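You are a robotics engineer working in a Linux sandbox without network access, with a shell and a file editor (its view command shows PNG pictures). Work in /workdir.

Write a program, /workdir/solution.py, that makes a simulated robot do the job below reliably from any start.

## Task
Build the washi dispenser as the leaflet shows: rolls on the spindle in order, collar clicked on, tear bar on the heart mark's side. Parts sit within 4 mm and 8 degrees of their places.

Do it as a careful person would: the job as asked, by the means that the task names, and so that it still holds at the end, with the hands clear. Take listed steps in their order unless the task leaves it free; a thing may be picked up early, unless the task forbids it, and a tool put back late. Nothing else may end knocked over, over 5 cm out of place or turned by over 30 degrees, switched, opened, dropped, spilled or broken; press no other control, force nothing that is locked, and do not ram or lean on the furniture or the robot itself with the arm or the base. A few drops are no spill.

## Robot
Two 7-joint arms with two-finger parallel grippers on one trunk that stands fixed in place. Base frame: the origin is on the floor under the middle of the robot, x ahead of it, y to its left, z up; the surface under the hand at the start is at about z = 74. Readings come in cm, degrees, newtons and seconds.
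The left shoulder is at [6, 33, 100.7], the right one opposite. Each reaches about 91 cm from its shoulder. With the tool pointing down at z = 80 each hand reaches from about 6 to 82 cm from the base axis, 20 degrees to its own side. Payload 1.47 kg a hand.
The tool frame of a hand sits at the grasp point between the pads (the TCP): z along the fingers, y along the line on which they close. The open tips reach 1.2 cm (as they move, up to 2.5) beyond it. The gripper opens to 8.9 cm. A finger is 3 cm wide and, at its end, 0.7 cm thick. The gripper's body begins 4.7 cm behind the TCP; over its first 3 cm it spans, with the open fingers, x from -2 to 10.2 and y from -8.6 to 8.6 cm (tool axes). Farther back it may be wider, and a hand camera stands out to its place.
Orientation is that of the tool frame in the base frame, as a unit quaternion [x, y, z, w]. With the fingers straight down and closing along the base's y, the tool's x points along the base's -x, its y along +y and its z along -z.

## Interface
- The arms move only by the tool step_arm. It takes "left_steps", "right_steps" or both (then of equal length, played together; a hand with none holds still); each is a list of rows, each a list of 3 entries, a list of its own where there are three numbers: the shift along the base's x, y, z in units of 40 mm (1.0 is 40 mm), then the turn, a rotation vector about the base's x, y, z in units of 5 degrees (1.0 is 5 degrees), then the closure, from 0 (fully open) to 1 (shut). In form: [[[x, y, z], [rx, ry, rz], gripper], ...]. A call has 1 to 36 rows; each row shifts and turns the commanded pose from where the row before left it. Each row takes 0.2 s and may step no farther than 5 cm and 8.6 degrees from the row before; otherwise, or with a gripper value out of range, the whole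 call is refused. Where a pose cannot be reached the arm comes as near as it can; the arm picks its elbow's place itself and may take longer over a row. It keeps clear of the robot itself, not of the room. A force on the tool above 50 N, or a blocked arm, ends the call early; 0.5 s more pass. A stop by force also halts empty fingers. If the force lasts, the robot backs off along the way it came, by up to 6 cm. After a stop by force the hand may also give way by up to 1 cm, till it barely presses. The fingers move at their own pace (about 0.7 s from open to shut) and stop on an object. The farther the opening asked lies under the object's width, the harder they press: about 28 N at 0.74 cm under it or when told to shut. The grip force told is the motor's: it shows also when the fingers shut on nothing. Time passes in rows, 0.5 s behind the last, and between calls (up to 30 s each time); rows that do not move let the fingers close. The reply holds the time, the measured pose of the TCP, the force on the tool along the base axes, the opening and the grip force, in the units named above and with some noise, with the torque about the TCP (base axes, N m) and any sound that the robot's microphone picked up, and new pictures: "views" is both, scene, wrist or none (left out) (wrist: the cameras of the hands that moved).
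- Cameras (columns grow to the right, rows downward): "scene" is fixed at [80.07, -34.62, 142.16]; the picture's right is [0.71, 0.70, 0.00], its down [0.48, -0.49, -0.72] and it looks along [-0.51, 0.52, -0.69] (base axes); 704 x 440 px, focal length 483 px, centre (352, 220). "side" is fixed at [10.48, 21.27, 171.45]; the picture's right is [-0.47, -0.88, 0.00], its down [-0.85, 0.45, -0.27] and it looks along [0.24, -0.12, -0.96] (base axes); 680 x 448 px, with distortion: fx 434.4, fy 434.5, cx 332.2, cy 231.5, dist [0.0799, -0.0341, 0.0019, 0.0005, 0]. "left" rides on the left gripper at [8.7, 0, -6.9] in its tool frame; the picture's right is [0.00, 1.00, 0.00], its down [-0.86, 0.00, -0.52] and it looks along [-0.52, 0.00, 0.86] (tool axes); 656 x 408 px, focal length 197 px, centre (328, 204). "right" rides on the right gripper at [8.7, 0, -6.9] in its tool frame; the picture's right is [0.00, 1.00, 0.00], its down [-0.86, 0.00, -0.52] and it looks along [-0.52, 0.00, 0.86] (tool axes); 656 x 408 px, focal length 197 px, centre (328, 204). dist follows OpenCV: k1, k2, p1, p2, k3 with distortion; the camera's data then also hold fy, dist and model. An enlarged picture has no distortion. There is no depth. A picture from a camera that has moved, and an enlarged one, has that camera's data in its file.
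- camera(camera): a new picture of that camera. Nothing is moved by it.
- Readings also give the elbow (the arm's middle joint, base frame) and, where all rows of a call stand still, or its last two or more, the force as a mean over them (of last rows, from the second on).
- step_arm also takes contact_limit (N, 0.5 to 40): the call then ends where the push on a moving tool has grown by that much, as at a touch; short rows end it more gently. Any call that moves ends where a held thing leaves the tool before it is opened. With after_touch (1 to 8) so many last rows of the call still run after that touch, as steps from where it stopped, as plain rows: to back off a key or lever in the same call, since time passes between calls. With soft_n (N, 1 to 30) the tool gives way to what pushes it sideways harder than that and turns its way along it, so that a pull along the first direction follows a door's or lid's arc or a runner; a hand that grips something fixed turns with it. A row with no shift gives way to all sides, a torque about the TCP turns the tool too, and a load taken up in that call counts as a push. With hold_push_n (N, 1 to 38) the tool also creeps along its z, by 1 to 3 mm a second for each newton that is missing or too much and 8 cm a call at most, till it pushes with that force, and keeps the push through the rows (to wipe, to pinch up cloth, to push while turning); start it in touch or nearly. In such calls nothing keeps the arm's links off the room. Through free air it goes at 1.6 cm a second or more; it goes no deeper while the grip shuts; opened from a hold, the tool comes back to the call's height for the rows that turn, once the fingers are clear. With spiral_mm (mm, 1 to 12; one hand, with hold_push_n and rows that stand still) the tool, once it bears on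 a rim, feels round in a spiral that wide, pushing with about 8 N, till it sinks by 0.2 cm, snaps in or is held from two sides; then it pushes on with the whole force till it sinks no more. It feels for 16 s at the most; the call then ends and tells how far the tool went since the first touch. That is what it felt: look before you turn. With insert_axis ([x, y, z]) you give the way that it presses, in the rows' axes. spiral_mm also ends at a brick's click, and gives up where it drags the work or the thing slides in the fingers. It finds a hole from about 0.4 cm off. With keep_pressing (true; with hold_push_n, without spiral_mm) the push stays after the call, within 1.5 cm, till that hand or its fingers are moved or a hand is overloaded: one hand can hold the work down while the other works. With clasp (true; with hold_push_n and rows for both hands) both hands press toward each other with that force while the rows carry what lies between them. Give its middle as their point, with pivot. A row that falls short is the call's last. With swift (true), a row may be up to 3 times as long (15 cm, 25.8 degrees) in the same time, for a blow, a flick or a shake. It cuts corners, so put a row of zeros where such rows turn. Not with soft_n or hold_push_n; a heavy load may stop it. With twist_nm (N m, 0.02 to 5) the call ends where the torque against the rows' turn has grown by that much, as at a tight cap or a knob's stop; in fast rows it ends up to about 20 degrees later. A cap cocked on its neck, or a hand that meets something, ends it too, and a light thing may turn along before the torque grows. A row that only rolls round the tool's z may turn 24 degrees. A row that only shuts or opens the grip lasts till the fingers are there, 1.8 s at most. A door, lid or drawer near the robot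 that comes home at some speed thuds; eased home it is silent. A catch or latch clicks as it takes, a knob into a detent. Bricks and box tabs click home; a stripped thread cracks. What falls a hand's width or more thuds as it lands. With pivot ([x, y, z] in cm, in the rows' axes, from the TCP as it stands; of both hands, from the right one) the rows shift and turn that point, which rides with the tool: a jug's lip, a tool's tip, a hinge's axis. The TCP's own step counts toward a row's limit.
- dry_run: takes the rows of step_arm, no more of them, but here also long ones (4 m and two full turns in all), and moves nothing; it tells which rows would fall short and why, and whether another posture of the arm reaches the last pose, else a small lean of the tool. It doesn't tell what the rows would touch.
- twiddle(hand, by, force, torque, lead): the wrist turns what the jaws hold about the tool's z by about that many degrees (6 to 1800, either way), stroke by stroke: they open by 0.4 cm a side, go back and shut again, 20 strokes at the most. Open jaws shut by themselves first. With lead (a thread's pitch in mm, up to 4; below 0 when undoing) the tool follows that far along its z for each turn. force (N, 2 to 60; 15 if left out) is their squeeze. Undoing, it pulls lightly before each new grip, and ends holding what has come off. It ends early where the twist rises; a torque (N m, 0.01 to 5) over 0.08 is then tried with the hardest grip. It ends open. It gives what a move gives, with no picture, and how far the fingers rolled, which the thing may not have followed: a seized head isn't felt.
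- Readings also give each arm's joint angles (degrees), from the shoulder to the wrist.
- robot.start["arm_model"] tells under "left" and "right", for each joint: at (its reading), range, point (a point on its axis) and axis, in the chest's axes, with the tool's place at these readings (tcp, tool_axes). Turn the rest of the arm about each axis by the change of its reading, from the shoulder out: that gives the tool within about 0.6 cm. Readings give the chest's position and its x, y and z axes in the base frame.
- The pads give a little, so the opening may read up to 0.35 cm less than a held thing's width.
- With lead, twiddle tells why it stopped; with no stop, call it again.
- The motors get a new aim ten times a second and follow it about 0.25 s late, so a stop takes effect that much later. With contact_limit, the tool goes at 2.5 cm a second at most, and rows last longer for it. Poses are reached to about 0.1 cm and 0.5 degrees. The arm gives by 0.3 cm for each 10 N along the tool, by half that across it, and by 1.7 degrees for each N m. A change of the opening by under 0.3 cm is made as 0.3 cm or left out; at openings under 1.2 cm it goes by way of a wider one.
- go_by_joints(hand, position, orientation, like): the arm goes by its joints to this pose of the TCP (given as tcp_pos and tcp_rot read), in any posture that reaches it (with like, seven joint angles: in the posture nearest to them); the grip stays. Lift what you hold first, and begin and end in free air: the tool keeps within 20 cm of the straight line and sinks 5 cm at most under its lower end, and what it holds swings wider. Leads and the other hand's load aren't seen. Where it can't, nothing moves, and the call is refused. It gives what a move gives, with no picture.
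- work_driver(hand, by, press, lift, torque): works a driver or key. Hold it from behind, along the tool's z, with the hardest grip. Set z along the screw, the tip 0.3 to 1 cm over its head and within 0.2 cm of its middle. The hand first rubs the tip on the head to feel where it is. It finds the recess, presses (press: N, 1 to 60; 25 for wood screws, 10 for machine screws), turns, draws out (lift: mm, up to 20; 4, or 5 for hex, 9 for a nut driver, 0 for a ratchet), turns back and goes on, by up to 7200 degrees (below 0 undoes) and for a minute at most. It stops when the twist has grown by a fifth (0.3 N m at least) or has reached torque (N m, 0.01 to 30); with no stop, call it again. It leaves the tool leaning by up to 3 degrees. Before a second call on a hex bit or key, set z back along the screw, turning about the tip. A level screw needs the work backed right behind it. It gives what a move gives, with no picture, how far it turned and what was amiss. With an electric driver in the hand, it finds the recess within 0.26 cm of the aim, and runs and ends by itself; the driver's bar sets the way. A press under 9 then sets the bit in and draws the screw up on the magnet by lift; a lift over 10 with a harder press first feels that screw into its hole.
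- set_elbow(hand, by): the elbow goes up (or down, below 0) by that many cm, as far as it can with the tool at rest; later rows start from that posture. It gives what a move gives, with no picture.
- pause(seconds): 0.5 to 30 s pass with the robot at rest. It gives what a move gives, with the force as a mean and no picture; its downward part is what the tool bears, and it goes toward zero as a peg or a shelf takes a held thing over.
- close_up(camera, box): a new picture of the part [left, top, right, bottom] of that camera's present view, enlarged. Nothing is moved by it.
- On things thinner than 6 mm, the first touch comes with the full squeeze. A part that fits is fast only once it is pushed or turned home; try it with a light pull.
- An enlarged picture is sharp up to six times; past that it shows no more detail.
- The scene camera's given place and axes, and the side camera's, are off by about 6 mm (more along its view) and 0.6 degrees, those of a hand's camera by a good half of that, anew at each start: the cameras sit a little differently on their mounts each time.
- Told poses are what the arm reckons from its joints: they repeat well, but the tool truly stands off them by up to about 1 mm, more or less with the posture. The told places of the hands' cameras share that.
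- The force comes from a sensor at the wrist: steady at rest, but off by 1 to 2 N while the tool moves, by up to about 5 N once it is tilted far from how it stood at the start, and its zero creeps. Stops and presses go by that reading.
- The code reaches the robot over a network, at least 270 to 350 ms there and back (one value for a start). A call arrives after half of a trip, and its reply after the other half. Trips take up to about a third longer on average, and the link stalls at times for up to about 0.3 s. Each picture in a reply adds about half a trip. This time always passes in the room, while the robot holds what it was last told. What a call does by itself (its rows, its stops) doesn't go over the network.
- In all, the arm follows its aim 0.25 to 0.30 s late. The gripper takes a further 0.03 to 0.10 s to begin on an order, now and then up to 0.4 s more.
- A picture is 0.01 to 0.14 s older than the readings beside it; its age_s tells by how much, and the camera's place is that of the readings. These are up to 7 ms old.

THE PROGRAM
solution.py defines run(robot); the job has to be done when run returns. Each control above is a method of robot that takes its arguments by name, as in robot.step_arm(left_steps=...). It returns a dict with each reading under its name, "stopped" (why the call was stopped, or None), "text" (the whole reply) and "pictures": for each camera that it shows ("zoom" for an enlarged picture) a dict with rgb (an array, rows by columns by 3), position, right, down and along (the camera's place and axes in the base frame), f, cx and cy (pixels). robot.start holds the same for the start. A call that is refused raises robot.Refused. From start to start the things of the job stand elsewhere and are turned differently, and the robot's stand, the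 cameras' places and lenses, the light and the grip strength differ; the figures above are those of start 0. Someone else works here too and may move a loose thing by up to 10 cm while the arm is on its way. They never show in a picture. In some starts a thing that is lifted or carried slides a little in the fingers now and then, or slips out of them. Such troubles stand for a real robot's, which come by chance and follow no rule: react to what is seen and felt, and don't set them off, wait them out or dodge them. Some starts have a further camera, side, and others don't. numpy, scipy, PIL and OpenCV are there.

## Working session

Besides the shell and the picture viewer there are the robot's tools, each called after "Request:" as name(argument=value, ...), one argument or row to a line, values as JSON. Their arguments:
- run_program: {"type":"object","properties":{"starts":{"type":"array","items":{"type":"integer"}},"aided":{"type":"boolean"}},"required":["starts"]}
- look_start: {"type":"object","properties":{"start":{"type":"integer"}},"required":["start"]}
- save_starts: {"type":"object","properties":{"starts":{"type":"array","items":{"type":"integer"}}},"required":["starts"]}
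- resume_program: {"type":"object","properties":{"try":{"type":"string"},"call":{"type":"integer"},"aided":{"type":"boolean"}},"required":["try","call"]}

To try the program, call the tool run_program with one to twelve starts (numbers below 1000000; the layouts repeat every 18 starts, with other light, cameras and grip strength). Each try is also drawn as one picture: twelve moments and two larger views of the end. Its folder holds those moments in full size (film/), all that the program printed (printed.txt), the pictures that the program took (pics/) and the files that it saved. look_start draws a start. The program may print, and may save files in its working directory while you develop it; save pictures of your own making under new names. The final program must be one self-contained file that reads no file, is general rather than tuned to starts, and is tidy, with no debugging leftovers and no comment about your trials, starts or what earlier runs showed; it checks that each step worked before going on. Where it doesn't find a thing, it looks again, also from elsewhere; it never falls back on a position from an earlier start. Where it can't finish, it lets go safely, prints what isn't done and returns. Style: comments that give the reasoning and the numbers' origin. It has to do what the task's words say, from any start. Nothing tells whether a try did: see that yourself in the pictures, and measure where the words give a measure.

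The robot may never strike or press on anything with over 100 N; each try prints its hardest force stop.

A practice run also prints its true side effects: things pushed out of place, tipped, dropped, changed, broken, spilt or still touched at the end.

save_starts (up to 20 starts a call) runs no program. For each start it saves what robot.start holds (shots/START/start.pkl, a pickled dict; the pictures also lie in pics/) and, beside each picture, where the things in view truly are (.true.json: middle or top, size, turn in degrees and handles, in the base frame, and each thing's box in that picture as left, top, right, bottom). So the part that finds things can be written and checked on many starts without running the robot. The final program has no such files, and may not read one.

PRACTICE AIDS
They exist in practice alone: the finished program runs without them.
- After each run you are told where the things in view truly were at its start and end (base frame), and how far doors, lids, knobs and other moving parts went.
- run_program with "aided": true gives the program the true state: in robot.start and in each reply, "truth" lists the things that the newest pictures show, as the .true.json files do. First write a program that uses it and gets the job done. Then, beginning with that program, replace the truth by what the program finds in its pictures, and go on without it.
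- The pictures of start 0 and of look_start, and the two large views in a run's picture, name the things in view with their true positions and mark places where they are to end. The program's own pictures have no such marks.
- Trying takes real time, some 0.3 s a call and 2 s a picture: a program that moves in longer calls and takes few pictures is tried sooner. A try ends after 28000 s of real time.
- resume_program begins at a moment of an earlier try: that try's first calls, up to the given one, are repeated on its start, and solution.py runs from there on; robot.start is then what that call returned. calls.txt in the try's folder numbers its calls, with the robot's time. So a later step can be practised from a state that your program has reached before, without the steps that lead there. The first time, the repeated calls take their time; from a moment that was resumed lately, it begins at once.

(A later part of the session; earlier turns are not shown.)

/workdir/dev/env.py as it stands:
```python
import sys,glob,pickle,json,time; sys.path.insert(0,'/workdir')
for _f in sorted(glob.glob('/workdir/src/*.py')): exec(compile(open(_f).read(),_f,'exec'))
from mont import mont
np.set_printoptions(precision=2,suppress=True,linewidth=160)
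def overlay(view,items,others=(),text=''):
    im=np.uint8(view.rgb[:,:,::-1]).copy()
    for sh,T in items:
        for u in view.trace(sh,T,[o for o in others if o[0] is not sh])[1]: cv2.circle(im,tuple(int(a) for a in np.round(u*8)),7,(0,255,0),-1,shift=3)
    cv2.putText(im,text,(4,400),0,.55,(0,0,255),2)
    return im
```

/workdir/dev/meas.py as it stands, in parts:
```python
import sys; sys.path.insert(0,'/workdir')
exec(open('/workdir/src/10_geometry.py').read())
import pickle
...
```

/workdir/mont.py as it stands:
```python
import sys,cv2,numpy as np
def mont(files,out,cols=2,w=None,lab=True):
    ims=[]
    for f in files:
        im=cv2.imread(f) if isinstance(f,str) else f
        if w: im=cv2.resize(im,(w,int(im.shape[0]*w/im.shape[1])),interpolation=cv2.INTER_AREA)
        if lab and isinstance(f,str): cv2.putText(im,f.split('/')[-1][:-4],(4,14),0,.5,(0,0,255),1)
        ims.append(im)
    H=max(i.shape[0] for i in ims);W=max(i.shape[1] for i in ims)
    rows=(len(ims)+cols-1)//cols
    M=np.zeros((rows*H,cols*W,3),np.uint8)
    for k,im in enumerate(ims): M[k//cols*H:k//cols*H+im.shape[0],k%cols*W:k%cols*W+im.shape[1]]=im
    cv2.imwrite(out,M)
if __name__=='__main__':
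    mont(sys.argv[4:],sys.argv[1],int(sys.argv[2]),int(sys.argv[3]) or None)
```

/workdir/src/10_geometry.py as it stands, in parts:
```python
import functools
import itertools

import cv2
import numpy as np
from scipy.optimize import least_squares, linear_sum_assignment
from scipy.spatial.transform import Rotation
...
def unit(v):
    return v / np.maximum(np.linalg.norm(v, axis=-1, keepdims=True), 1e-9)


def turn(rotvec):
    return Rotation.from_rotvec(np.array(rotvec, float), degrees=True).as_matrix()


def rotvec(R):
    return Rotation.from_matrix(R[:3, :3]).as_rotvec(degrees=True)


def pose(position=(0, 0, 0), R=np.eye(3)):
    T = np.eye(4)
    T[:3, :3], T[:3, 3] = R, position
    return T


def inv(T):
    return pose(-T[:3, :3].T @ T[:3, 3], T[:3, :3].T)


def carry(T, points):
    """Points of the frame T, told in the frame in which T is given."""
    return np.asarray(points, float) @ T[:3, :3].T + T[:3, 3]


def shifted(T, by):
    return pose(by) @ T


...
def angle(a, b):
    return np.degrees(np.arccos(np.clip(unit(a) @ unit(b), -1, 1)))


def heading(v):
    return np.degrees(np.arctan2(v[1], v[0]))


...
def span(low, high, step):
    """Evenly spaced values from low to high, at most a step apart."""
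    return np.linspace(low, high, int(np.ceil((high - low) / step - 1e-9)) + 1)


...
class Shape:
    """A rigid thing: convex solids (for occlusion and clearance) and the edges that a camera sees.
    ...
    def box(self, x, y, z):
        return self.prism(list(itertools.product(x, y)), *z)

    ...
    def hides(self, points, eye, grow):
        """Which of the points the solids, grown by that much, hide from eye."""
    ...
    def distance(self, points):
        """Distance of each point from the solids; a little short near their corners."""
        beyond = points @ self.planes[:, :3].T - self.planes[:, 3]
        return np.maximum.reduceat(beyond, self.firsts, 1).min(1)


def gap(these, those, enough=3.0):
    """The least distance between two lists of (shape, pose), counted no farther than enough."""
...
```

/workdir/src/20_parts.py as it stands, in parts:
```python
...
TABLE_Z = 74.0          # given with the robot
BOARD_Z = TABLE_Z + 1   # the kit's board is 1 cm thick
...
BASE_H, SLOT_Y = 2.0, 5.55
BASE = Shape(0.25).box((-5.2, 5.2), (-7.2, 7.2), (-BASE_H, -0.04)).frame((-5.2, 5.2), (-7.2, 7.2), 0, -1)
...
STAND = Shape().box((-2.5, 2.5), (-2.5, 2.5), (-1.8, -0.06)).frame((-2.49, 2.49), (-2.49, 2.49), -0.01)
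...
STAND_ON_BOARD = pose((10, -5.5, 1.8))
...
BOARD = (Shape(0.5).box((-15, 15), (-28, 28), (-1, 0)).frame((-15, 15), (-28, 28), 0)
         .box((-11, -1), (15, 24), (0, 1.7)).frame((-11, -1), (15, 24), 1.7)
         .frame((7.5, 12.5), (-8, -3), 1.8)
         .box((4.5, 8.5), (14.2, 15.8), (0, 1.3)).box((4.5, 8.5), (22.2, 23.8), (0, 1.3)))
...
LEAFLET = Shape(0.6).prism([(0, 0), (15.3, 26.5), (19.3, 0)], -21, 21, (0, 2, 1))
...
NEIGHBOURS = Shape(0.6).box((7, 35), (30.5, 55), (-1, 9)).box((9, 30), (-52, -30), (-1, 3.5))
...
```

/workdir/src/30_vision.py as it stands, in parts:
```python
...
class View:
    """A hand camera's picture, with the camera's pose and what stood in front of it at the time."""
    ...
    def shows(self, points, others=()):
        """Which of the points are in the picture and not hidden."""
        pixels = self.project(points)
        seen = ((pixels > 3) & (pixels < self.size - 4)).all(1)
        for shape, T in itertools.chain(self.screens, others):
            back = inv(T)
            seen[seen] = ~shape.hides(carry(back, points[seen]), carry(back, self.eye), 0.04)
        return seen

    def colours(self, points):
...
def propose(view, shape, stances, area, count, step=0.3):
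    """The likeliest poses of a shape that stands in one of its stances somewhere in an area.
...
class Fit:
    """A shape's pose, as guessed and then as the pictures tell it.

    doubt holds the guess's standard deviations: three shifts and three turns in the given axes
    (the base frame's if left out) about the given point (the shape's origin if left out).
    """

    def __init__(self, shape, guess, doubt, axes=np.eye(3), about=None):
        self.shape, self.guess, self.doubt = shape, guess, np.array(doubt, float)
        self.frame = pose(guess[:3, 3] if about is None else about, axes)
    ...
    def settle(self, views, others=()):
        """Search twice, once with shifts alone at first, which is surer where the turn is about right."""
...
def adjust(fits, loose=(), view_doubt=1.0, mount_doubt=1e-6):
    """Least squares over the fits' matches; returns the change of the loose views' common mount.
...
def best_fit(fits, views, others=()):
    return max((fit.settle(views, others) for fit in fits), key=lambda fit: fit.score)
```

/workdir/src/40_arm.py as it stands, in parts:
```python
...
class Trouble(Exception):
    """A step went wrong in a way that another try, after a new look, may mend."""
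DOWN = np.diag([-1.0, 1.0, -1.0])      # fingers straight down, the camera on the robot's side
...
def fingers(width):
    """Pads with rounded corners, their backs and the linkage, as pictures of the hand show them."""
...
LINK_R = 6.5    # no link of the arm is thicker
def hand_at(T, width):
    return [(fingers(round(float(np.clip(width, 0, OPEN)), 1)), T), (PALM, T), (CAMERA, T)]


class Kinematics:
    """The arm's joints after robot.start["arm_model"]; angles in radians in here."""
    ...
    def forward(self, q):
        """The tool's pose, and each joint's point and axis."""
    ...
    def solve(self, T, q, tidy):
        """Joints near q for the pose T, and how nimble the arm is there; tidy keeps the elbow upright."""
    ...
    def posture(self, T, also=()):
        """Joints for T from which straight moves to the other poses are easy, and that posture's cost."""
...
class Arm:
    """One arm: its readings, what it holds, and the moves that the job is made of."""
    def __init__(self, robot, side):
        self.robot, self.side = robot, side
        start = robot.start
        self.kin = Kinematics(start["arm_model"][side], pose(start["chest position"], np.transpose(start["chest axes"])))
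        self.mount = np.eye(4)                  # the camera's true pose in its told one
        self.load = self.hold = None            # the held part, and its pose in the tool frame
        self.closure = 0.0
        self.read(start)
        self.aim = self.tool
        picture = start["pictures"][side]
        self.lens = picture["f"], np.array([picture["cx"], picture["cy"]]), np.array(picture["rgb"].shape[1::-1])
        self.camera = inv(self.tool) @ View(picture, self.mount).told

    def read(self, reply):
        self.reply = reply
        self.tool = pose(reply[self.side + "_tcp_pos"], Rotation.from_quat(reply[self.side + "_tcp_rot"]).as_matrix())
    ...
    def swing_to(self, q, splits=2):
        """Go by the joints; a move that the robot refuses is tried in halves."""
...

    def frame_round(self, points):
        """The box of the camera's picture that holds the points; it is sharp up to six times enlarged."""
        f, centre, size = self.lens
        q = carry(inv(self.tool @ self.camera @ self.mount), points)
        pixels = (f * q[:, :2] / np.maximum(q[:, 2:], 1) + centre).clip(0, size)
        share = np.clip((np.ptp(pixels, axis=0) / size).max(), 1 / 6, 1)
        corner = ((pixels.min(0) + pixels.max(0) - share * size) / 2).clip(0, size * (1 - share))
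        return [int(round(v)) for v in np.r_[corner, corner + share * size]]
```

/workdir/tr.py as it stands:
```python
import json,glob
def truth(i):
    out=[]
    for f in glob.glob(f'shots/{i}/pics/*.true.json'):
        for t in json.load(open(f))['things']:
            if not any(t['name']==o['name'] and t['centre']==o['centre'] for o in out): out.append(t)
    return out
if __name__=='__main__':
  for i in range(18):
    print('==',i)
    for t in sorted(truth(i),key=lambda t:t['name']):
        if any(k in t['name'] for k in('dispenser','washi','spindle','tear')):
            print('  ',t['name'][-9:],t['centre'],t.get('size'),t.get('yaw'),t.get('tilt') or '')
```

View /workdir/v/a.png

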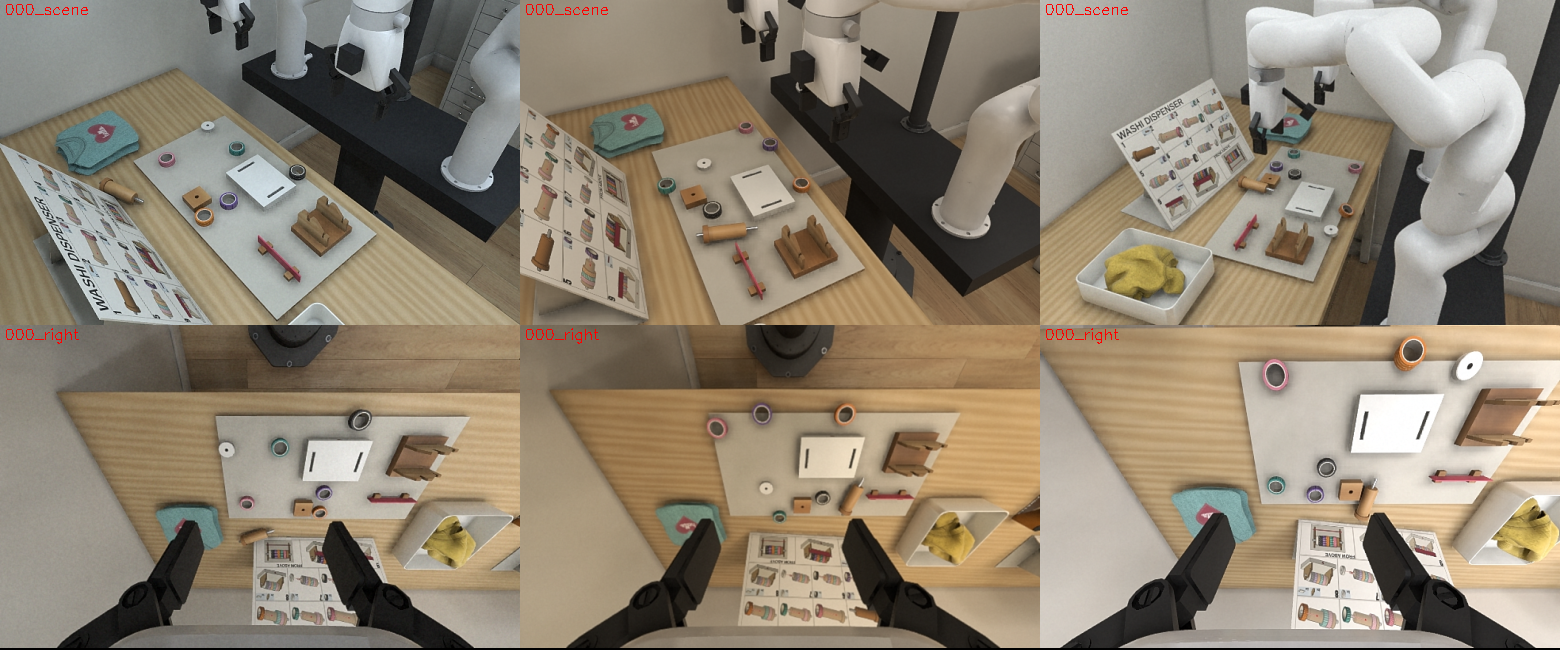

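```bash
cd /workdir; python3 - <<'E'
import re
p='src/30_vision.py'; s=open(p).read()
s=s.replace('''        seen = ((pixels > 3) & (pixels < self.size - 4)).all(1)
        for shape, T in itertools.chain(self.screens, others):
            back = inv(T)
            seen[seen] = ~shape.hides(carry(back, points[seen]), carry(back, self.eye), 0.04)
        return seen
''','''        seen = ((pixels > 3) & (pixels < self.size - 4)).all(1)
        seen[seen] = in_sight(points[seen], self.eye, self.screens + list(others))
        return seen
''')
open(p,'w').write(s)
p='src/10_geometry.py'; s=open(p).read()
s=s.replace('import functools\nimport itertools\n','import functools\nimport heapq\nimport itertools\n').replace('least_squares, ','')
s+='''

def in_sight(points, eye, screens):
    """Which of the points none of the screens, a list of (shape, pose), hides from eye."""
    seen = np.ones(len(points), bool)
    for shape, T in screens:
        back = inv(T)
        ends, start = carry(back, points[seen]), carry(back, eye)
        rays = unit(ends - start)
        if (np.linalg.norm(np.cross(rays, shape.middle - start), axis=1) < shape.radius).any():
            seen[seen] = ~shape.hides(ends, start, 0.04)
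    return seen


def cheapest(candidates):
    """Best-first search; returns the best candidate's result, or None.

    A candidate is a generator that yields the costs it runs into, test by test, and returns its result.
    So the slow tests are spent on the promising ones alone.
    """
    heap = [(0.0, k, candidate) for k, candidate in enumerate(candidates)]
    while heap:
        cost, k, candidate = heapq.heappop(heap)
        try:
            cost += next(candidate)
        except StopIteration as end:
            return end.value
        if cost < np.inf:
            heapq.heappush(heap, (cost, k, candidate))
    return None
'''
open(p,'w').write(s)
E
cat > src/50_place.py <<'E'


# ------------------------------------------------------------------ the workplace

class Thing:
    """Something on the table. Its pose is None while it is not known."""

    def __init__(self, name, shape, T=None):
        self.name, self.shape, self.pose = name, shape, T
        self.built_in = False

    def lose(self):
        self.pose, self.built_in = None, False


# The robot's own platform and the pole on it, as the scene camera shows them.
PLINTH = Shape(2).box((-15, 17), (-55, 55), (60, 75)).box((-8, 9), (-5, 5), (75, 150))

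# The room that loose parts can take up before they are found: the spindle is 13 cm long and may stand.
UNSEEN = Shape(20).box((15, 85), (-60, 60), (TABLE_Z, TABLE_Z + 14.5))


class Workplace:
    """The two arms among the things on the table: where they can go and what they can see."""

    def __init__(self, robot):
        self.robot = robot
        self.arms = [Arm(robot, "left"), Arm(robot, "right")]
        self.furniture = [Thing("table", TABLE, np.eye(4)), Thing("plinth", PLINTH, np.eye(4))]
        self.things = []

    def other(self, arm):
        return self.arms[arm is self.arms[0]]

    def scenery(self, *without):
        """All that is known to stand about, as (shape, pose), but for what the hands hold."""
        without += tuple(arm.load for arm in self.arms)
        return [(thing.shape, thing.pose) for thing in self.furniture + self.things
                if thing.pose is not None and thing not in without]

    def room(self, arm, q, scenery, mind_other=True):
        """How far the arm at the joints q, with its load, is from the scenery and from the other arm."""
        shapes, links = arm.shapes(arm.kin.forward(q)[0]), arm.kin.links(q)
        room = np.inf
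        if mind_other:
            other = self.other(arm)
            others, scenery = other.kin.links(other.joints), scenery + other.shapes()
            room = min(np.linalg.norm(links[:, None] - others, axis=2).min() - 2 * LINK_R,
                       *(shape.distance(carry(inv(T), others)).min() - LINK_R for shape, T in shapes))
        return min(room, gap(shapes, scenery),
                   *(shape.distance(carry(inv(T), links)).min() - LINK_R for shape, T in scenery))

    def route(self, arm, goal, scenery, mind_other):
        """Joint waypoints to the goal: straight there if that is clear, else over raised points."""
        def raised(q, height):
            T = arm.kin.forward(q)[0]
            return arm.kin.solve(shifted(T, max(height - T[2, 3], 0) * Z), q, 0)[0]

        def clear(a, b):
            # Beside its ends a way may be as tight as they are; elsewhere it keeps 2 cm, for the models' errors.
            rooms = (self.room(arm, a + share * (b - a), scenery, mind_other)
                     for share in span(0, 1, 0.04 / max(np.abs(b - a).max(), 0.04)))
            ends = min(self.room(arm, q, scenery, mind_other) for q in (a, b))
            return all(room > min(2.0, 0.9 * ends, ends) - 0.01 for room in rooms)

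        if self.room(arm, goal, scenery, mind_other) < 0:
            return None
        ways = [[goal]]
        for height in (90, 96, 103, 112):
            up, over = raised(arm.joints, height), raised(goal, height)
            ways += [[up, goal], [over, goal], [up, over, goal]]
        ways.append([up, arm.rest, over, goal])
        for way in ways:
            if all(q is not None for q in way) and all(clear(a, b) for a, b in zip([arm.joints] + way, way)):
                return way
        return None

    def travel(self, arm, goal, unseen=False, insist=True):
        """Take the arm to these joints; the other arm is sent to rest if it is in the way."""
        scenery = self.scenery() + [(UNSEEN, np.eye(4))] * unseen
        way = self.route(arm, goal, scenery, True)
        if way is None and insist and not self.other(arm).load:
            self.travel(self.other(arm), self.other(arm).rest, unseen, False)
            way = self.route(arm, goal, scenery, True)
        if way is None:
            raise Trouble(f"there is no clear way for the {arm.side} arm")
        for q in way:
            if np.abs(q - arm.joints).max() > 0.01:
                arm.swing_to(q)

    def look(self, arm, points):
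        """A close-up of the points by that hand's camera."""
        reply = self.robot.close_up(camera=arm.side, box=arm.frame_round(points))
        screens = hand_at(arm.tool, arm.width)[:2] + hand_at(self.other(arm).tool, self.other(arm).width)
        return View(reply["pictures"]["zoom"], arm.mount, screens)

    def look_from_above(self, arms, target, azimuths, elevation, distance):
        """Bring the arm that gets there most easily to a view of the target from one of these azimuths."""
        scenery = self.scenery() + [(UNSEEN, np.eye(4))]

        def candidate(arm, azimuth, aim):
            yield abs(aim - 15) / 50
            q, cost = arm.kin.posture(arm.vantage(target, azimuth, elevation, distance, aim))
            yield cost
            yield 0.2 * np.abs(q - arm.joints).max() if self.room(arm, q, scenery, False) > 2 else np.inf
            return arm, q

        best = cheapest(candidate(*case) for case in itertools.product(arms, azimuths, (15, 28, 2)))
        if best:
            self.travel(*best, unseen=True)
            return best[0]
        return None


def block(centre, half):
    """The corners of an upright box."""
    return centre + np.array(list(itertools.product((-1, 1), repeat=3))) * half
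E
python3 - <<'E'
p='/workdir/src/40_arm.py'; s=open(p).read()
s=s.replace('''        self.camera = inv(self.tool) @ View(picture, self.mount).told
''','''        self.camera = inv(self.tool) @ View(picture, self.mount).told
        # At rest the hand hangs high in front of its own shoulder, where it hides nothing of the board.
        self.rest = self.kin.posture(pose(self.kin.points[0] + (26, 0, 8), turn(180 * Z) @ DOWN))[0]
''')
s=s.replace('''    def frame_round(self''','''    def vantage(self, target, azimuth, elevation, distance, aim):
        """The tool's pose that shows the target aim degrees above the picture's middle, clear of the fingers."""
        eye = target + distance * turn(azimuth * Z) @ turn(-elevation * Y) @ X
        tilt = 90 - elevation + aim - angle(self.camera[:3, 2], Z)
        R = turn((azimuth + 180) * Z) @ turn(-tilt * Y) @ DOWN
        return pose(eye - R @ self.camera[:3, 3], R)

    def frame_round(self''')
open(p,'w').write(s)
E
cat > dev/t4.py <<'E'
exec(open('/workdir/dev/env.py').read())
from tr import truth
out=[]
for i in range(18):
    s=pickle.load(open(f'/workdir/shots/{i}/start.pkl','rb'))
    t={a['name']:a for a in truth(i)}
    v=View(s['pictures']['right'],np.eye(4),hand_at(pose(s['right_tcp_pos'],DOWN),8.9)[:2])
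    t0=time.time()
    P=propose(v,BASE,[pose([0,0,77],turn(a*Z)) for a in range(0,180,10)],(22,70,-30,30),4,0.7)
    t1=time.time()
    f=best_fit([Fit(BASE,T,[.7,.7,.5,.5,.5,6]) for T in P],[v])
    P2=propose(v,BOARD,[pose([0,0,75],turn(a*Z)) for a in range(0,360,4)],(25,70,-25,25),4,1.2)
    t2=time.time()
    g=best_fit([Fit(BOARD,T,[1,1,.5,.5,.5,3]) for T in P2],[v])
    L=[Fit(LEAFLET,g.pose@pose([x,0,-1],turn(a*Z)),[2,4,.1,.1,.1,4]) for x in (19,23) for a in (-9,0,9)]
    l=best_fit(L,[v])
    print(i,t['dispenser base']['centre'],f.pose[:3,3],round(heading(f.pose[:3,0])),round(f.score,2),'|',g.pose[:3,3],round(heading(g.pose[:3,0])),round(g.score,2),round(t1-t0,1),round(t2-t1,1),'|',l.pose[:3,3],round(heading(l.pose[:3,0])),round(l.score,2),[t.get('dispenser leaflet',{}).get(k) for k in('centre','yaw')])
    out.append(overlay(v,[(BASE,f.pose),(BOARD,g.pose),(LEAFLET,l.pose)],text=str(i)))
mont(out[:9],'/workdir/v/a.png',3,600)
E
python3 dev/t4.py
```

```text
0 [34.2, 12.0, 76.0] [34.17 12.   77.5 ] 0 0.95 | [39.21 12.04 75.46] 0 0.77 0.3 0.8 | [61.63 10.39 74.7 ] 4 0.92 [[71.3, 11.1, 87.3], -86.0]
1 [49.2, 2.0, 76.0] [49.48  2.32 77.37] 0 0.92 | [54.55  2.38 75.26] 0 0.73 0.2 0.8 | [79.08  3.06 74.48] 0 0.77 [None, None]
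2 [44.2, -3.0, 76.0] [44.45 -2.79 77.58] 0 0.9 | [49.57 -2.69 75.36] 0 0.75 0.2 0.8 | [73.98 -3.36 74.88] 13 0.81 [None, None]
3 [49.2, -3.0, 76.0] [49.33 -2.69 77.43] 0 0.95 | [54.39 -2.65 75.37] 0 0.79 0.2 0.9 | [78.79  3.62 74.6 ] -3 0.9 [None, None]
4 [34.2, 2.0, 76.0] [34.18  1.91 77.48] 0 0.91 | [39.23  1.97 75.3 ] 0 0.76 0.2 0.8 | [61.65  8.64 74.44] -9 0.88 [[71.1, 7.1, 87.3], -100.0]
5 [34.2, 2.0, 76.0] [34.1   1.91 77.23] 0 0.94 | [39.16  1.98 74.98] 0 0.82 0.2 0.8 | [63.22  3.   74.3 ] -3 0.86 [[72.9, 2.7, 87.3], -93.0]
6 [39.2, -3.0, 76.0] [38.39 -2.91 77.62] 0 0.94 | [43.4  -2.89 75.66] 0 0.82 0.2 0.8 | [67.   -0.08 74.9 ] -7 0.84 [None, None]
7 [34.2, -3.0, 76.0] [34.72 -2.86 77.1 ] 0 0.93 | [39.74 -2.8  75.04] 0 0.79 0.2 0.8 | [64.35 -4.26 74.29] 4 0.88 [[73.4, -3.9, 87.3], -86.0]
8 [34.2, 7.0, 76.0] [34.32  6.85 77.2 ] 0 0.95 | [39.32  6.89 75.15] 0 0.83 0.2 0.8 | [63.99  4.87 74.42] 10 0.87 [[73.4, 6.7, 87.3], -80.0]
9 [44.2, 7.0, 76.0] [44.17  7.18 77.48] 0 0.93 | [49.2   7.22 75.41] 0 0.72 0.2 0.8 | [74.02  5.45 74.53] -4 0.89 [None, None]
10 [34.2, -3.0, 76.0] [34.17 -2.95 76.65] 0 0.95 | [39.17 -2.88 74.49] 0 0.84 0.2 0.8 | [63.12 -2.61 73.59] -12 0.92 [[72.5, -4.9, 87.3], -102.0]
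11 [34.2, 12.0, 76.0] [34.36 11.88 76.9 ] 0 0.92 | [39.37 11.93 74.78] 0 0.74 0.2 0.9 | [61.67 10.74 74.  ] 7 0.83 [[71.1, 12.1, 87.3], -83.0]
12 [34.2, 12.0, 76.0] [34.27 11.82 77.08] 0 0.93 | [39.28 11.87 75.  ] 0 0.8 0.2 0.8 | [59.3 17.2 74.2] 7 0.86 [[68.9, 18.2, 87.3], -84.0]
13 [34.2, -8.0, 76.0] [34.42 -7.78 76.42] 0 0.92 | [39.43 -7.78 74.48] 0 0.82 0.2 0.9 | [63.02 -9.96 73.82] 0 0.85 [[72.4, -10.3, 87.3], -91.0]
14 [34.2, 12.0, 76.0] [34.73 12.13 76.62] 0 0.94 | [39.75 12.18 74.53] 0 0.75 0.2 0.9 | [62.53 14.81 73.78] -3 0.91 [[71.6, 14.2, 87.3], -93.0]
15 [49.2, -3.0, 76.0] [48.93 -2.87 77.73] 0 0.92 | [53.92 -2.86 75.67] 0 0.76 0.2 0.9 | [78.52  0.53 74.84] 11 0.86 [None, None]
16 [39.2, 2.0, 76.0] [39.23  2.29 77.  ] 0 0.94 | [44.23  2.3  74.94] 0 0.8 0.2 0.8 | [67.56  9.44 73.93] -8 0.91 [[77.0, 7.7, 87.3], -98.0]
17 [44.2, 7.0, 76.0] [43.75  7.23 77.44] 0 0.94 | [48.81  7.38 75.22] 0 0.79 0.2 0.9 | [70.41 10.45 74.45] 4 0.84 [None, None]
```

View /workdir/v/a.png

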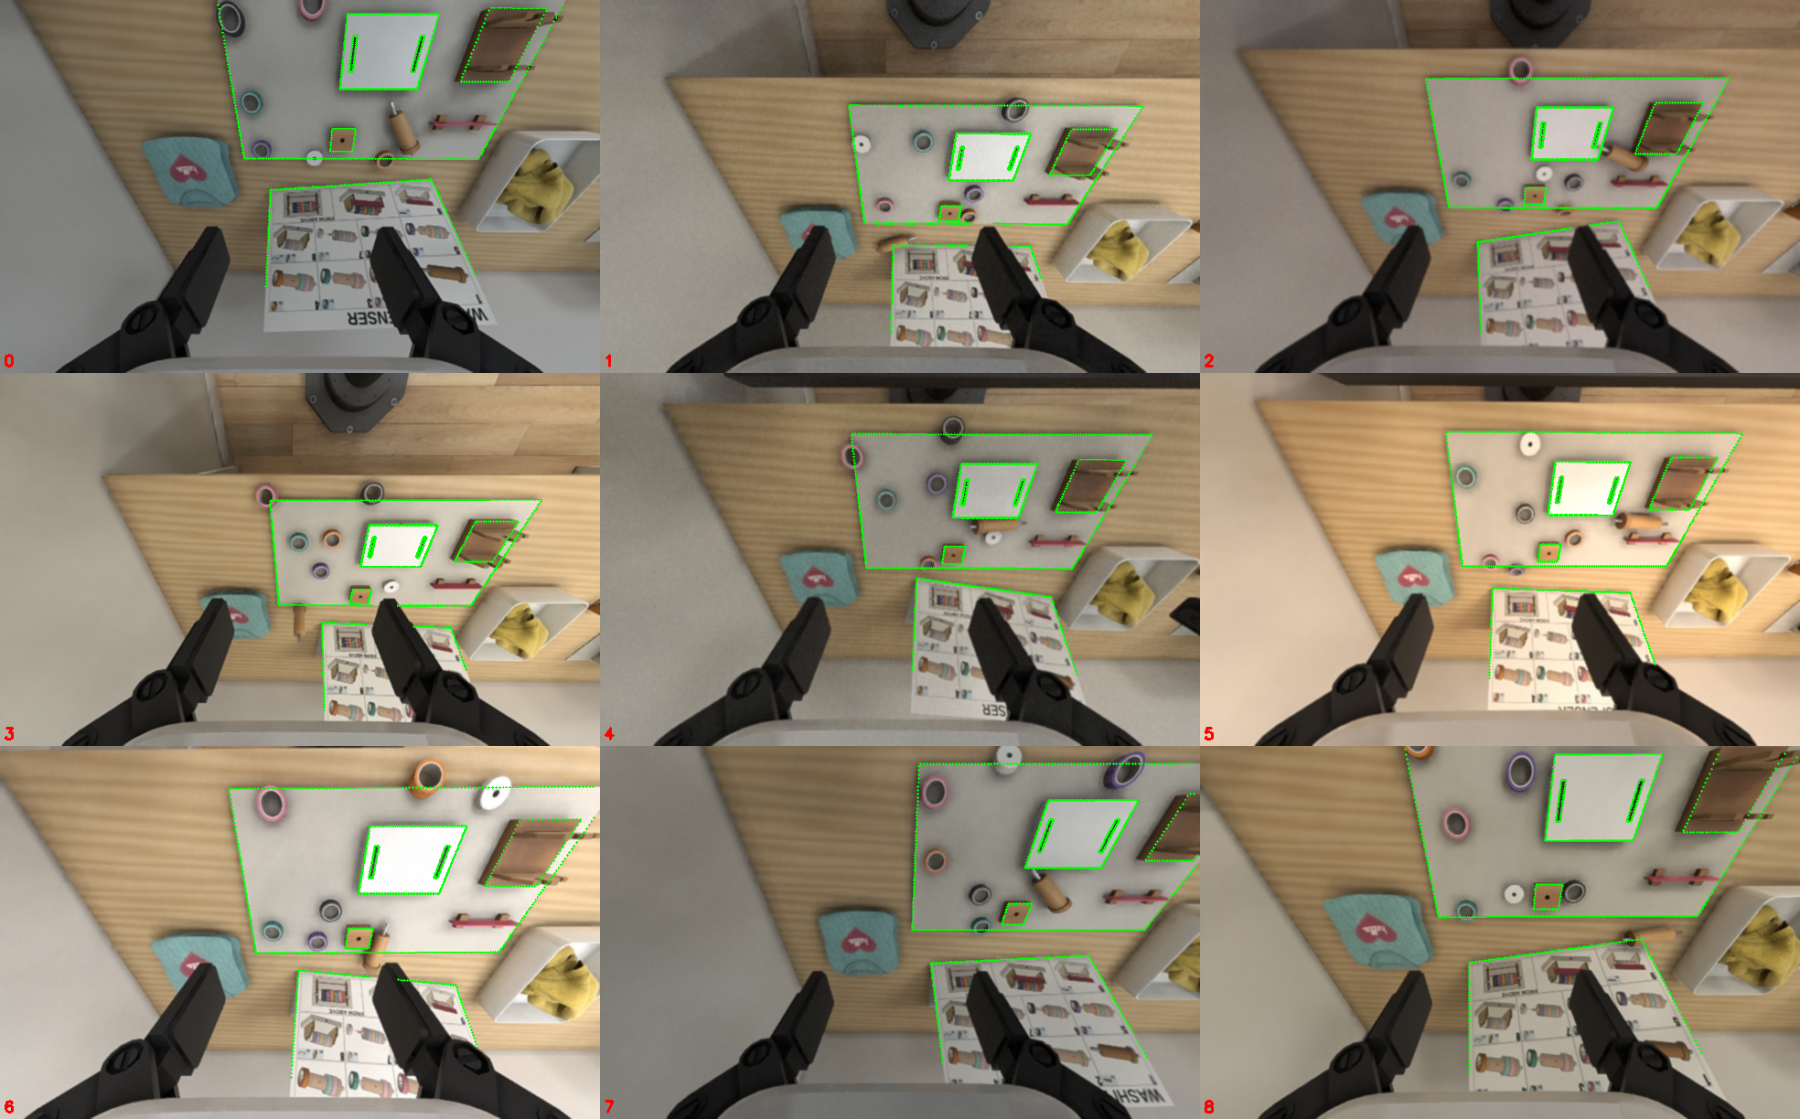

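```bash
cd /workdir; sed -i 's/\.box((-11, -1), (15, 24), (0, 1.7)).frame((-11, -1), (15, 24), 1.7)/.box((-11, -1), (15, 23), (0, 1.7)).frame((-11, -1), (15, 23), 1.7)/' src/20_parts.py
cat > src/60_survey.py <<'E'


# ------------------------------------------------------------------ finding the kit

class Survey(Workplace):
    """The workplace with the kit in it."""

    def __init__(self, robot):
        super().__init__(robot)
        self.board, self.stand = Thing("board", BOARD), Thing("stand", STAND)
        self.leaflet, self.neighbours = Thing("leaflet", LEAFLET), Thing("neighbours", NEIGHBOURS)
        self.base = Thing("base", BASE)
        self.furniture += [self.board, self.stand, self.leaflet, self.neighbours]
        self.things = [self.base]

    def find_board(self):
        """Roughly, from the pictures given at the start, or else from new ones."""
        def views():
            for arm in self.arms[::-1]:
                yield View(self.robot.start["pictures"][arm.side], arm.mount, self.screens(arm))
            for y in (0, -20, 20):
                arm = self.look_from_above(self.arms, np.array([42, y, BOARD_Z]), range(0, 360, 45), 80, 45)
                if arm:
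                    yield View(self.robot.camera(camera=arm.side)["pictures"][arm.side], arm.mount, self.screens(arm))

        for view in views():
            board, base = (
                best_fit([Fit(shape, T, [1, 1, 0.5, 0.5, 0.5, 4]) for T in
                          propose(view, shape, [pose(z * Z, turn(a * Z)) for a in angles], (22, 72, -30, 30), 4, step)],
                         [view])
                for shape, z, angles, step in ((BOARD, BOARD_Z, range(0, 360, 4), 1.2),
                                               (BASE, BOARD_Z + BASE_H, range(0, 180, 8), 0.7)))
            if board.score > 0.55 and base.score > 0.6:
                self.set_board(board.pose)
                self.base.pose = level(base.pose, BOARD_Z + BASE_H)
                # The leaflet stands some way behind the board and about square to it.
                leaflet = best_fit([Fit(LEAFLET, board.pose @ pose((x, 0, -1), turn(a * Z)), [2, 4, 0.1, 0.1, 0.1, 4])
                                    for x in (19, 23) for a in (-9, 0, 9)], [view])
                self.leaflet.pose = (level(leaflet.pose, TABLE_Z) if leaflet.score > 0.5
                                     else self.board.pose @ pose((19, 0, -1)))
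                return
        raise Trouble("the kit's board and base are not to be seen")

    def set_board(self, T):
        self.board.pose = self.neighbours.pose = level(T, BOARD_Z)
        self.stand.pose = self.board.pose @ STAND_ON_BOARD

    def calibrate(self, arm):
        """Find how the camera sits on the hand: only the true mount puts the base in one place from all sides."""
        views, matches = [], []
        for azimuth, elevation in ((0, 75), (75, 60), (150, 70), (-150, 60), (-75, 70)):
            if self.look_from_above([arm], self.base.pose[:3, 3], (azimuth, azimuth - 20, azimuth + 20), elevation, 28):
                view = self.look(arm, carry(self.base.pose, block(0, (6.5, 8.5, 1))))
                fit = Fit(BASE, self.base.pose, [0.8, 0.8, 0.6, 0.7, 0.7, 1.5]).settle([view])
                if fit.score > 0.55:
                    views.append(view)
                    matches += fit.matches
        if len(views) < 3:
            raise Trouble(f"the {arm.side} camera saw too little of the base")
        # The doubts: the base lies level on the board; told poses are good to 0.4 mm and mounts to 5 mm.
        fit = Fit(BASE, self.base.pose, [1, 1, 0.1, 0.1, 0.1, 3])
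        fit.matches = matches
        arm.mount = arm.mount @ adjust([fit], views, [0.04] * 3 + [0.05] * 3, 0.5)
        self.base.pose = level(fit.pose, BOARD_Z + BASE_H)

    def sweep(self):
        for y in (19, 0, -20):
            target = carry(self.board.pose, (2, y, 0))
            arm = self.look_from_above(self.arms, target, (90, -90, 0, 180), 85, 40)
            self.look(arm, block(target, (23, 14, 0)))


def level(T, z):
    return pose((T[0, 3], T[1, 3], z), turn(heading(T[:3, 0]) * Z))


def run(robot):
    job = Survey(robot)
    job.find_board()
    for arm in job.arms:
        job.calibrate(arm)
    job.sweep()
E
python3 - <<'E'
p='/workdir/src/50_place.py'; s=open(p).read()
s=s.replace('''    def look(self, arm, points):
        """A close-up of the points by that hand's camera."""
        reply = self.robot.close_up(camera=arm.side, box=arm.frame_round(points))
        screens = hand_at(arm.tool, arm.width)[:2] + hand_at(self.other(arm).tool, self.other(arm).width)
        return View(reply["pictures"]["zoom"], arm.mount, screens)
''','''    def screens(self, arm):
        """What of the two hands can stand in the way of this hand's camera."""
        return hand_at(arm.tool, arm.width)[:2] + hand_at(self.other(arm).tool, self.other(arm).width)

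    def look(self, arm, points):
        """A close-up of the points by that hand's camera."""
        reply = self.robot.close_up(camera=arm.side, box=arm.frame_round(points))
        return View(reply["pictures"]["zoom"], arm.mount, self.screens(arm))
''')
open(p,'w').write(s)
E
cat > dev/fake.py <<'E'
# kinematic stand-in for the robot, to check planning offline
class Fake:
    class Refused(Exception): pass
    def __init__(s,i):
        s.start=pickle.load(open(f'/workdir/shots/{i}/start.pkl','rb')); s.r=dict(s.start)
        s.k={h:Kinematics(s.start['arm_model'][h],pose(s.start['chest position'])) for h in('left','right')}; s.n=0
    def set(s,h,q):
        T=s.k[h].forward(q)[0]; s.r=dict(s.r)
        s.r[h+'_joint angles']=list(np.degrees(q)); s.r[h+'_tcp_pos']=T[:3,3]; s.r[h+'_tcp_rot']=Rotation.from_matrix(T[:3,:3]).as_quat(); s.r['stopped']=None
        return s.r
    def go_by_joints(s,hand,position,orientation,like):
        s.n+=1
        if VERB: print('   go',hand,np.array(position),np.round(like))
        return s.set(hand,np.radians(like))
VERB=True
E
cat > dev/t5.py <<'E'
exec(open('/workdir/dev/env.py').read()); exec(open('/workdir/dev/fake.py').read())
for i in map(int,sys.argv[1:]):
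    j=Survey(Fake(i)); j.find_board(); t=time.time()
    for arm in j.arms:
        for azimuth, elevation in ((0, 75), (75, 60), (150, 70), (-150, 60), (-75, 70)):
            print(i,arm.side,azimuth,bool(j.look_from_above([arm], j.base.pose[:3, 3], (azimuth, azimuth - 20, azimuth + 20), elevation, 28)),round(time.time()-t,1))
    for y in (19, 0, -20):
        target = carry(j.board.pose, (2, y, 0))
        print(y,j.look_from_above(j.arms, target, (90, -90, 0, 180), 85, 40).side,round(time.time()-t,1))
E
python3 dev/t5.py 1 13
```

```text
   go left [48.24  2.73 96.95] [ 36.   9.   0. 106.  -0.  64.  16.]
1 left 0 True 0.1
   go left [51.75  5.5  96.6 ] [ 25.  14.   0. 100.  15.  69.  75.]
1 left 75 True 0.1
   go left [49.22  2.68 96.98] [ 35.   8.  -0. 107.   1.  61. 164.]
1 left 150 True 0.2
   go right [ 32.  -33.  108.7] [ -0. -42.  -0. 133.  -0.  90.   0.]
   go left [46.94 -0.65 96.6 ] [ 45.  12.  -0. 102. -15.  67. -79.]
1 left -150 True 0.4
   go left [49.4   1.88 96.98] [ 37.  14.   0.  99.  -4.  69. -57.]
1 left -75 True 0.4
   go left [ 31.98  33.   108.7 ] [  0. -42.   0. 133.  -0.  90.   0.]
   go right [48.35  1.93 96.97] [40. 14.  0. 99. -0. 66. 20.]
1 right 0 True 0.5
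   go right [49.11  6.32 96.6 ] [ 47.  31.  -0.  74. -10.  84. -47.]
1 right 75 True 0.6
   go right [49.11  2.73 97.  ] [ 41.  17.  -0.  94.  -4.  68. -87.]
1 right 150 True 0.6
   go right [45.52  1.61 96.6 ] [  44.    3.    0.  118.  -10.   49. -140.]
1 right -150 True 0.7
   go right [49.81  1.88 97.  ] [37. 17.  0. 95.  4. 68. 90.]
1 right -75 True 0.8
   go left [ 52.9   21.34 106.37] [ 15.  -8.   0. 113.  -3.  64.  16.]
19 left 0.9
   go right [ 32.  -33.  108.7] [ -0. -42.  -0. 133.  -0.  90.   0.]
   go left [ 52.86   2.34 106.37] [36.  8. -0. 94. -7. 69. 38.]
0 left 1.1
   go right [ 52.91 -17.61 106.42] [ 20.  -6.   0. 110.  -4.  65.  21.]
-20 right 1.3
   go left [33.2  -7.29 96.95] [ 56.   2.  -0. 114.  -1.  63.  37.]
13 left 0 True 0.1
   go left [36.62 -4.56 96.61] [ 45.   1.  -0. 117.  16.  60.  92.]
13 left 75 True 0.1
   go left [33.98 -7.74 96.99] [  57.    3.    0.  114.   -3.   61. -132.]
13 left 150 True 0.3
   go left [29.3  -8.72 94.45] [  61.    3.    0.  118.   -1.   59. -108.]
13 left -150 True 0.3
   go left [34.42 -8.21 96.99] [ 56.   8.   0. 106.  -3.  69. -38.]
13 left -75 True 0.3
   go left [ 32.02  33.   108.69] [  0. -42.  -0. 133.   0.  90.  -0.]
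   go right [33.02 -7.8  96.98] [ 43. -20.   0. 137.  -1.  62.  44.]
13 right 0 True 0.4
   go right [36.63 -4.66 96.66] [ 44.   1.   0. 114.  -3.  79. -10.]
13 right 75 True 0.5
   go right [34.21 -7.49 97.03] [ 44. -17.  -0. 134.  -4.  64. -84.]
13 right 150 True 0.5
   go right [30.65 -8.41 96.66] [  49.  -32.    0.  150.  -11.   52. -135.]
13 right -150 True 0.6
   go right [34.6  -8.07 97.03] [ 39. -18.   0. 134.   4.  63.  92.]
13 right -75 True 0.7
   go left [ 37.73  11.26 106.37] [ 38. -26.   1. 128.  -7.  69.  40.]
19 left 0.8
   go left [ 32.02  33.   108.69] [  0. -42.  -0. 133.   0.  90.  -0.]
   go right [ 37.63  -7.8  106.39] [ 42. -21.   1. 125.  -8.  69.  45.]
0 right 1.0
   go right [ 37.63 -27.8  106.39] [ 10. -41.   0. 139.  -2.  71.  11.]
-20 right 1.1
```

```bash
cd /workdir; cat > dev/tail_survey.py <<'E'

import pickle
_run=run
def run(robot):
    job = Survey(robot)
    S=[]
    def look(arm, points):
        reply = robot.close_up(camera=arm.side, box=arm.frame_round(points))
        S.append(dict(pic=reply['pictures']['zoom'],side=arm.side,tools={a.side:a.tool for a in job.arms},mount=arm.mount))
        return View(reply["pictures"]["zoom"], arm.mount, job.screens(arm))
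    job.look=look
    try:
        job.find_board()
        for arm in job.arms:
            job.calibrate(arm)
            print(arm.side,np.round(arm.mount[:3,3],2),np.round(rotvec(arm.mount),2),np.round(job.base.pose[:3,3],2),arm.reply['time'])
        job.sweep()
        c=carry(job.leaflet.pose,(7.6,0,13))
        arm=job.look_from_above(job.arms,c,(180,160,200),40,42)
        job.look(arm,carry(job.leaflet.pose,[(0,-21,0),(0,21,0),(15,21,26),(15,-21,26)]))
    finally:
        pickle.dump(dict(S=S,board=job.board.pose,base=job.base.pose,leaflet=job.leaflet.pose,mounts={a.side:a.mount for a in job.arms}),open('survey.pkl','wb'))
E
cat src/*.py dev/tail_survey.py > solution.py
```

```text
(no output)
```

Request:
run_program(
  starts=[1,4],
)

```text
start 1: the program ran to its end; ended at 62 s after 31 calls; force stops 0; side effects: none; picture: runs/007_start1/film.png
truly, at the start (base frame, cm): dispenser cheek middle [45.2, 21.4, 78.7], turned -90.0 degrees; dispenser cheek middle [51.2, 21.4, 78.7], turned -90.0 degrees; tear bar middle [60.7, 21.0, 76.5], turned -90.0 degrees; roll spindle middle [76.7, -17.4, 75.6], turned -140.0 degrees; washi roll middle [62.5, -19.9, 75.8], turned 98.0 degrees; washi roll middle [46.0, -11.4, 75.8], turned -104.0 degrees; washi roll middle [65.9, 1.9, 75.8], turned 8.0 degrees; washi roll middle [58.8, 1.7, 75.8], turned -7.0 degrees; washi roll middle [39.9, 5.5, 75.8], turned 29.0 degrees; spindle collar middle [46.5, -24.1, 75.6], turned 116.0 degrees; dispenser base middle [49.2, 2.0, 76.0], turned -90.0 degrees; dispenser kit board middle [54.2, 2.0, 75.4], turned -90.0 degrees
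truly, at the end (base frame, cm): dispenser cheek middle [45.2, 21.4, 78.7], turned -90.0 degrees; dispenser cheek middle [51.2, 21.4, 78.7], turned -90.0 degrees; tear bar middle [60.7, 21.0, 76.5], turned -90.0 degrees; roll spindle middle [76.7, -17.4, 75.6], turned -140.0 degrees; washi roll middle [62.5, -19.9, 75.8], turned 98.0 degrees; washi roll middle [46.0, -11.4, 75.8], turned -104.0 degrees; washi roll middle [65.9, 1.9, 75.8], turned 8.0 degrees; washi roll middle [58.8, 1.7, 75.8], turned -7.0 degrees; washi roll middle [39.9, 5.5, 75.8], turned 29.0 degrees; spindle collar middle [46.5, -24.1, 75.6], turned 116.0 degrees; dispenser base middle [49.2, 2.0, 76.0], turned -90.0 degrees; dispenser leaflet middle [88.3, 2.8, 87.3], turned -90.0 degrees; dispenser kit board middle [54.2, 2.0, 75.4], turned -90.0 degrees; folded teal t-shirt middle [73.2, -38.4, 77.0], turned -89.0 degrees; folded teal t-shirt middle [73.8, -37.8, 75.0], turned -91.0 degrees
left [0.26 0.12 0.58] [-0.04  0.22 -0.09] [49.24  1.9  77.  ] 26.0
right [-0.14 -0.2   0.06] [ 0.12 -0.33 -0.16] [49.25  2.   77.  ] 45.8

start 4: the program ran to its end; ended at 65 s after 32 calls; force stops 0; side effects: none; picture: runs/007_start4/film.png
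truly, at the start (base frame, cm): dispenser cheek middle [30.2, 21.4, 78.7], turned -90.0 degrees; dispenser cheek middle [36.2, 21.4, 78.7], turned -90.0 degrees; tear bar middle [45.7, 21.0, 76.5], turned -90.0 degrees; roll spindle middle [41.2, 5.3, 76.7], turned 6.0 degrees; washi roll middle [27.9, -25.9, 75.8], turned 40.0 degrees; washi roll middle [36.0, -19.7, 75.8], turned 47.0 degrees; washi roll middle [52.3, -9.3, 75.8], turned 104.0 degrees; washi roll middle [32.7, -9.3, 75.8], turned 76.0 degrees; washi roll middle [23.7, -7.4, 75.7], turned -8.0 degrees; spindle collar middle [44.5, 5.5, 75.6], turned 20.0 degrees; dispenser kit board middle [39.2, 2.0, 75.4], turned -90.0 degrees; dispenser base middle [34.2, 2.0, 76.0], turned -90.0 degrees; dispenser leaflet middle [71.1, 7.1, 87.3], turned -100.0 degrees; yellow t-shirt middle [61.4, 43.3, 77.7], its own corners (two of the hem, then the upper outer ends) [[62.8, 38.4, 74.5], [56.8, 40.2, 74.6], [52.7, 43.1, 74.5], [62.7, 46.8, 74.6]], the middle of its top edge [56.8, 41.5, 79.1], 18% lying open; t-shirt basket middle [60.2, 43.0, 77.2], turned 0.0 degrees
truly, at the end (base frame, cm): dispenser cheek middle [30.2, 21.4, 78.7], turned -90.0 degrees; dispenser cheek middle [36.2, 21.4, 78.7], turned -90.0 degrees; tear bar middle [45.7, 21.0, 76.5], turned -90.0 degrees; roll spindle middle [41.2, 5.3, 76.7], turned 6.0 degrees; washi roll middle [27.9, -25.9, 75.8], turned 40.0 degrees; washi roll middle [36.0, -19.7, 75.8], turned 47.0 degrees; washi roll middle [52.3, -9.3, 75.8], turned 104.0 degrees; washi roll middle [32.7, -9.3, 75.8], turned 76.0 degrees; washi roll middle [23.7, -7.4, 75.7], turned -8.0 degrees; spindle collar middle [44.5, 5.5, 75.6], turned 20.0 degrees; dispenser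 leaflet middle [71.1, 7.1, 87.3], turned -100.0 degrees; dispenser kit board middle [39.2, 2.0, 75.4], turned -90.0 degrees; dispenser base middle [34.2, 2.0, 76.0], turned -90.0 degrees; yellow t-shirt middle [61.4, 43.3, 77.7], its own corners (two of the hem, then the upper outer ends) [[62.8, 38.4, 74.5], [56.8, 40.2, 74.6], [52.7, 43.1, 74.5], [62.7, 46.8, 74.6]], the middle of its top edge [56.8, 41.5, 79.1], 18% lying open; t-shirt basket middle [60.2, 43.0, 77.2], turned 0.0 degrees
left [-0.22  0.25 -0.11] [ 0.12 -0.02 -0.23] [34.11  1.99 77.  ] 25.8
right [ 0.13 -0.17  0.27] [-0.14 -0.27 -0.24] [34.21  1.94 77.  ] 45.7
```

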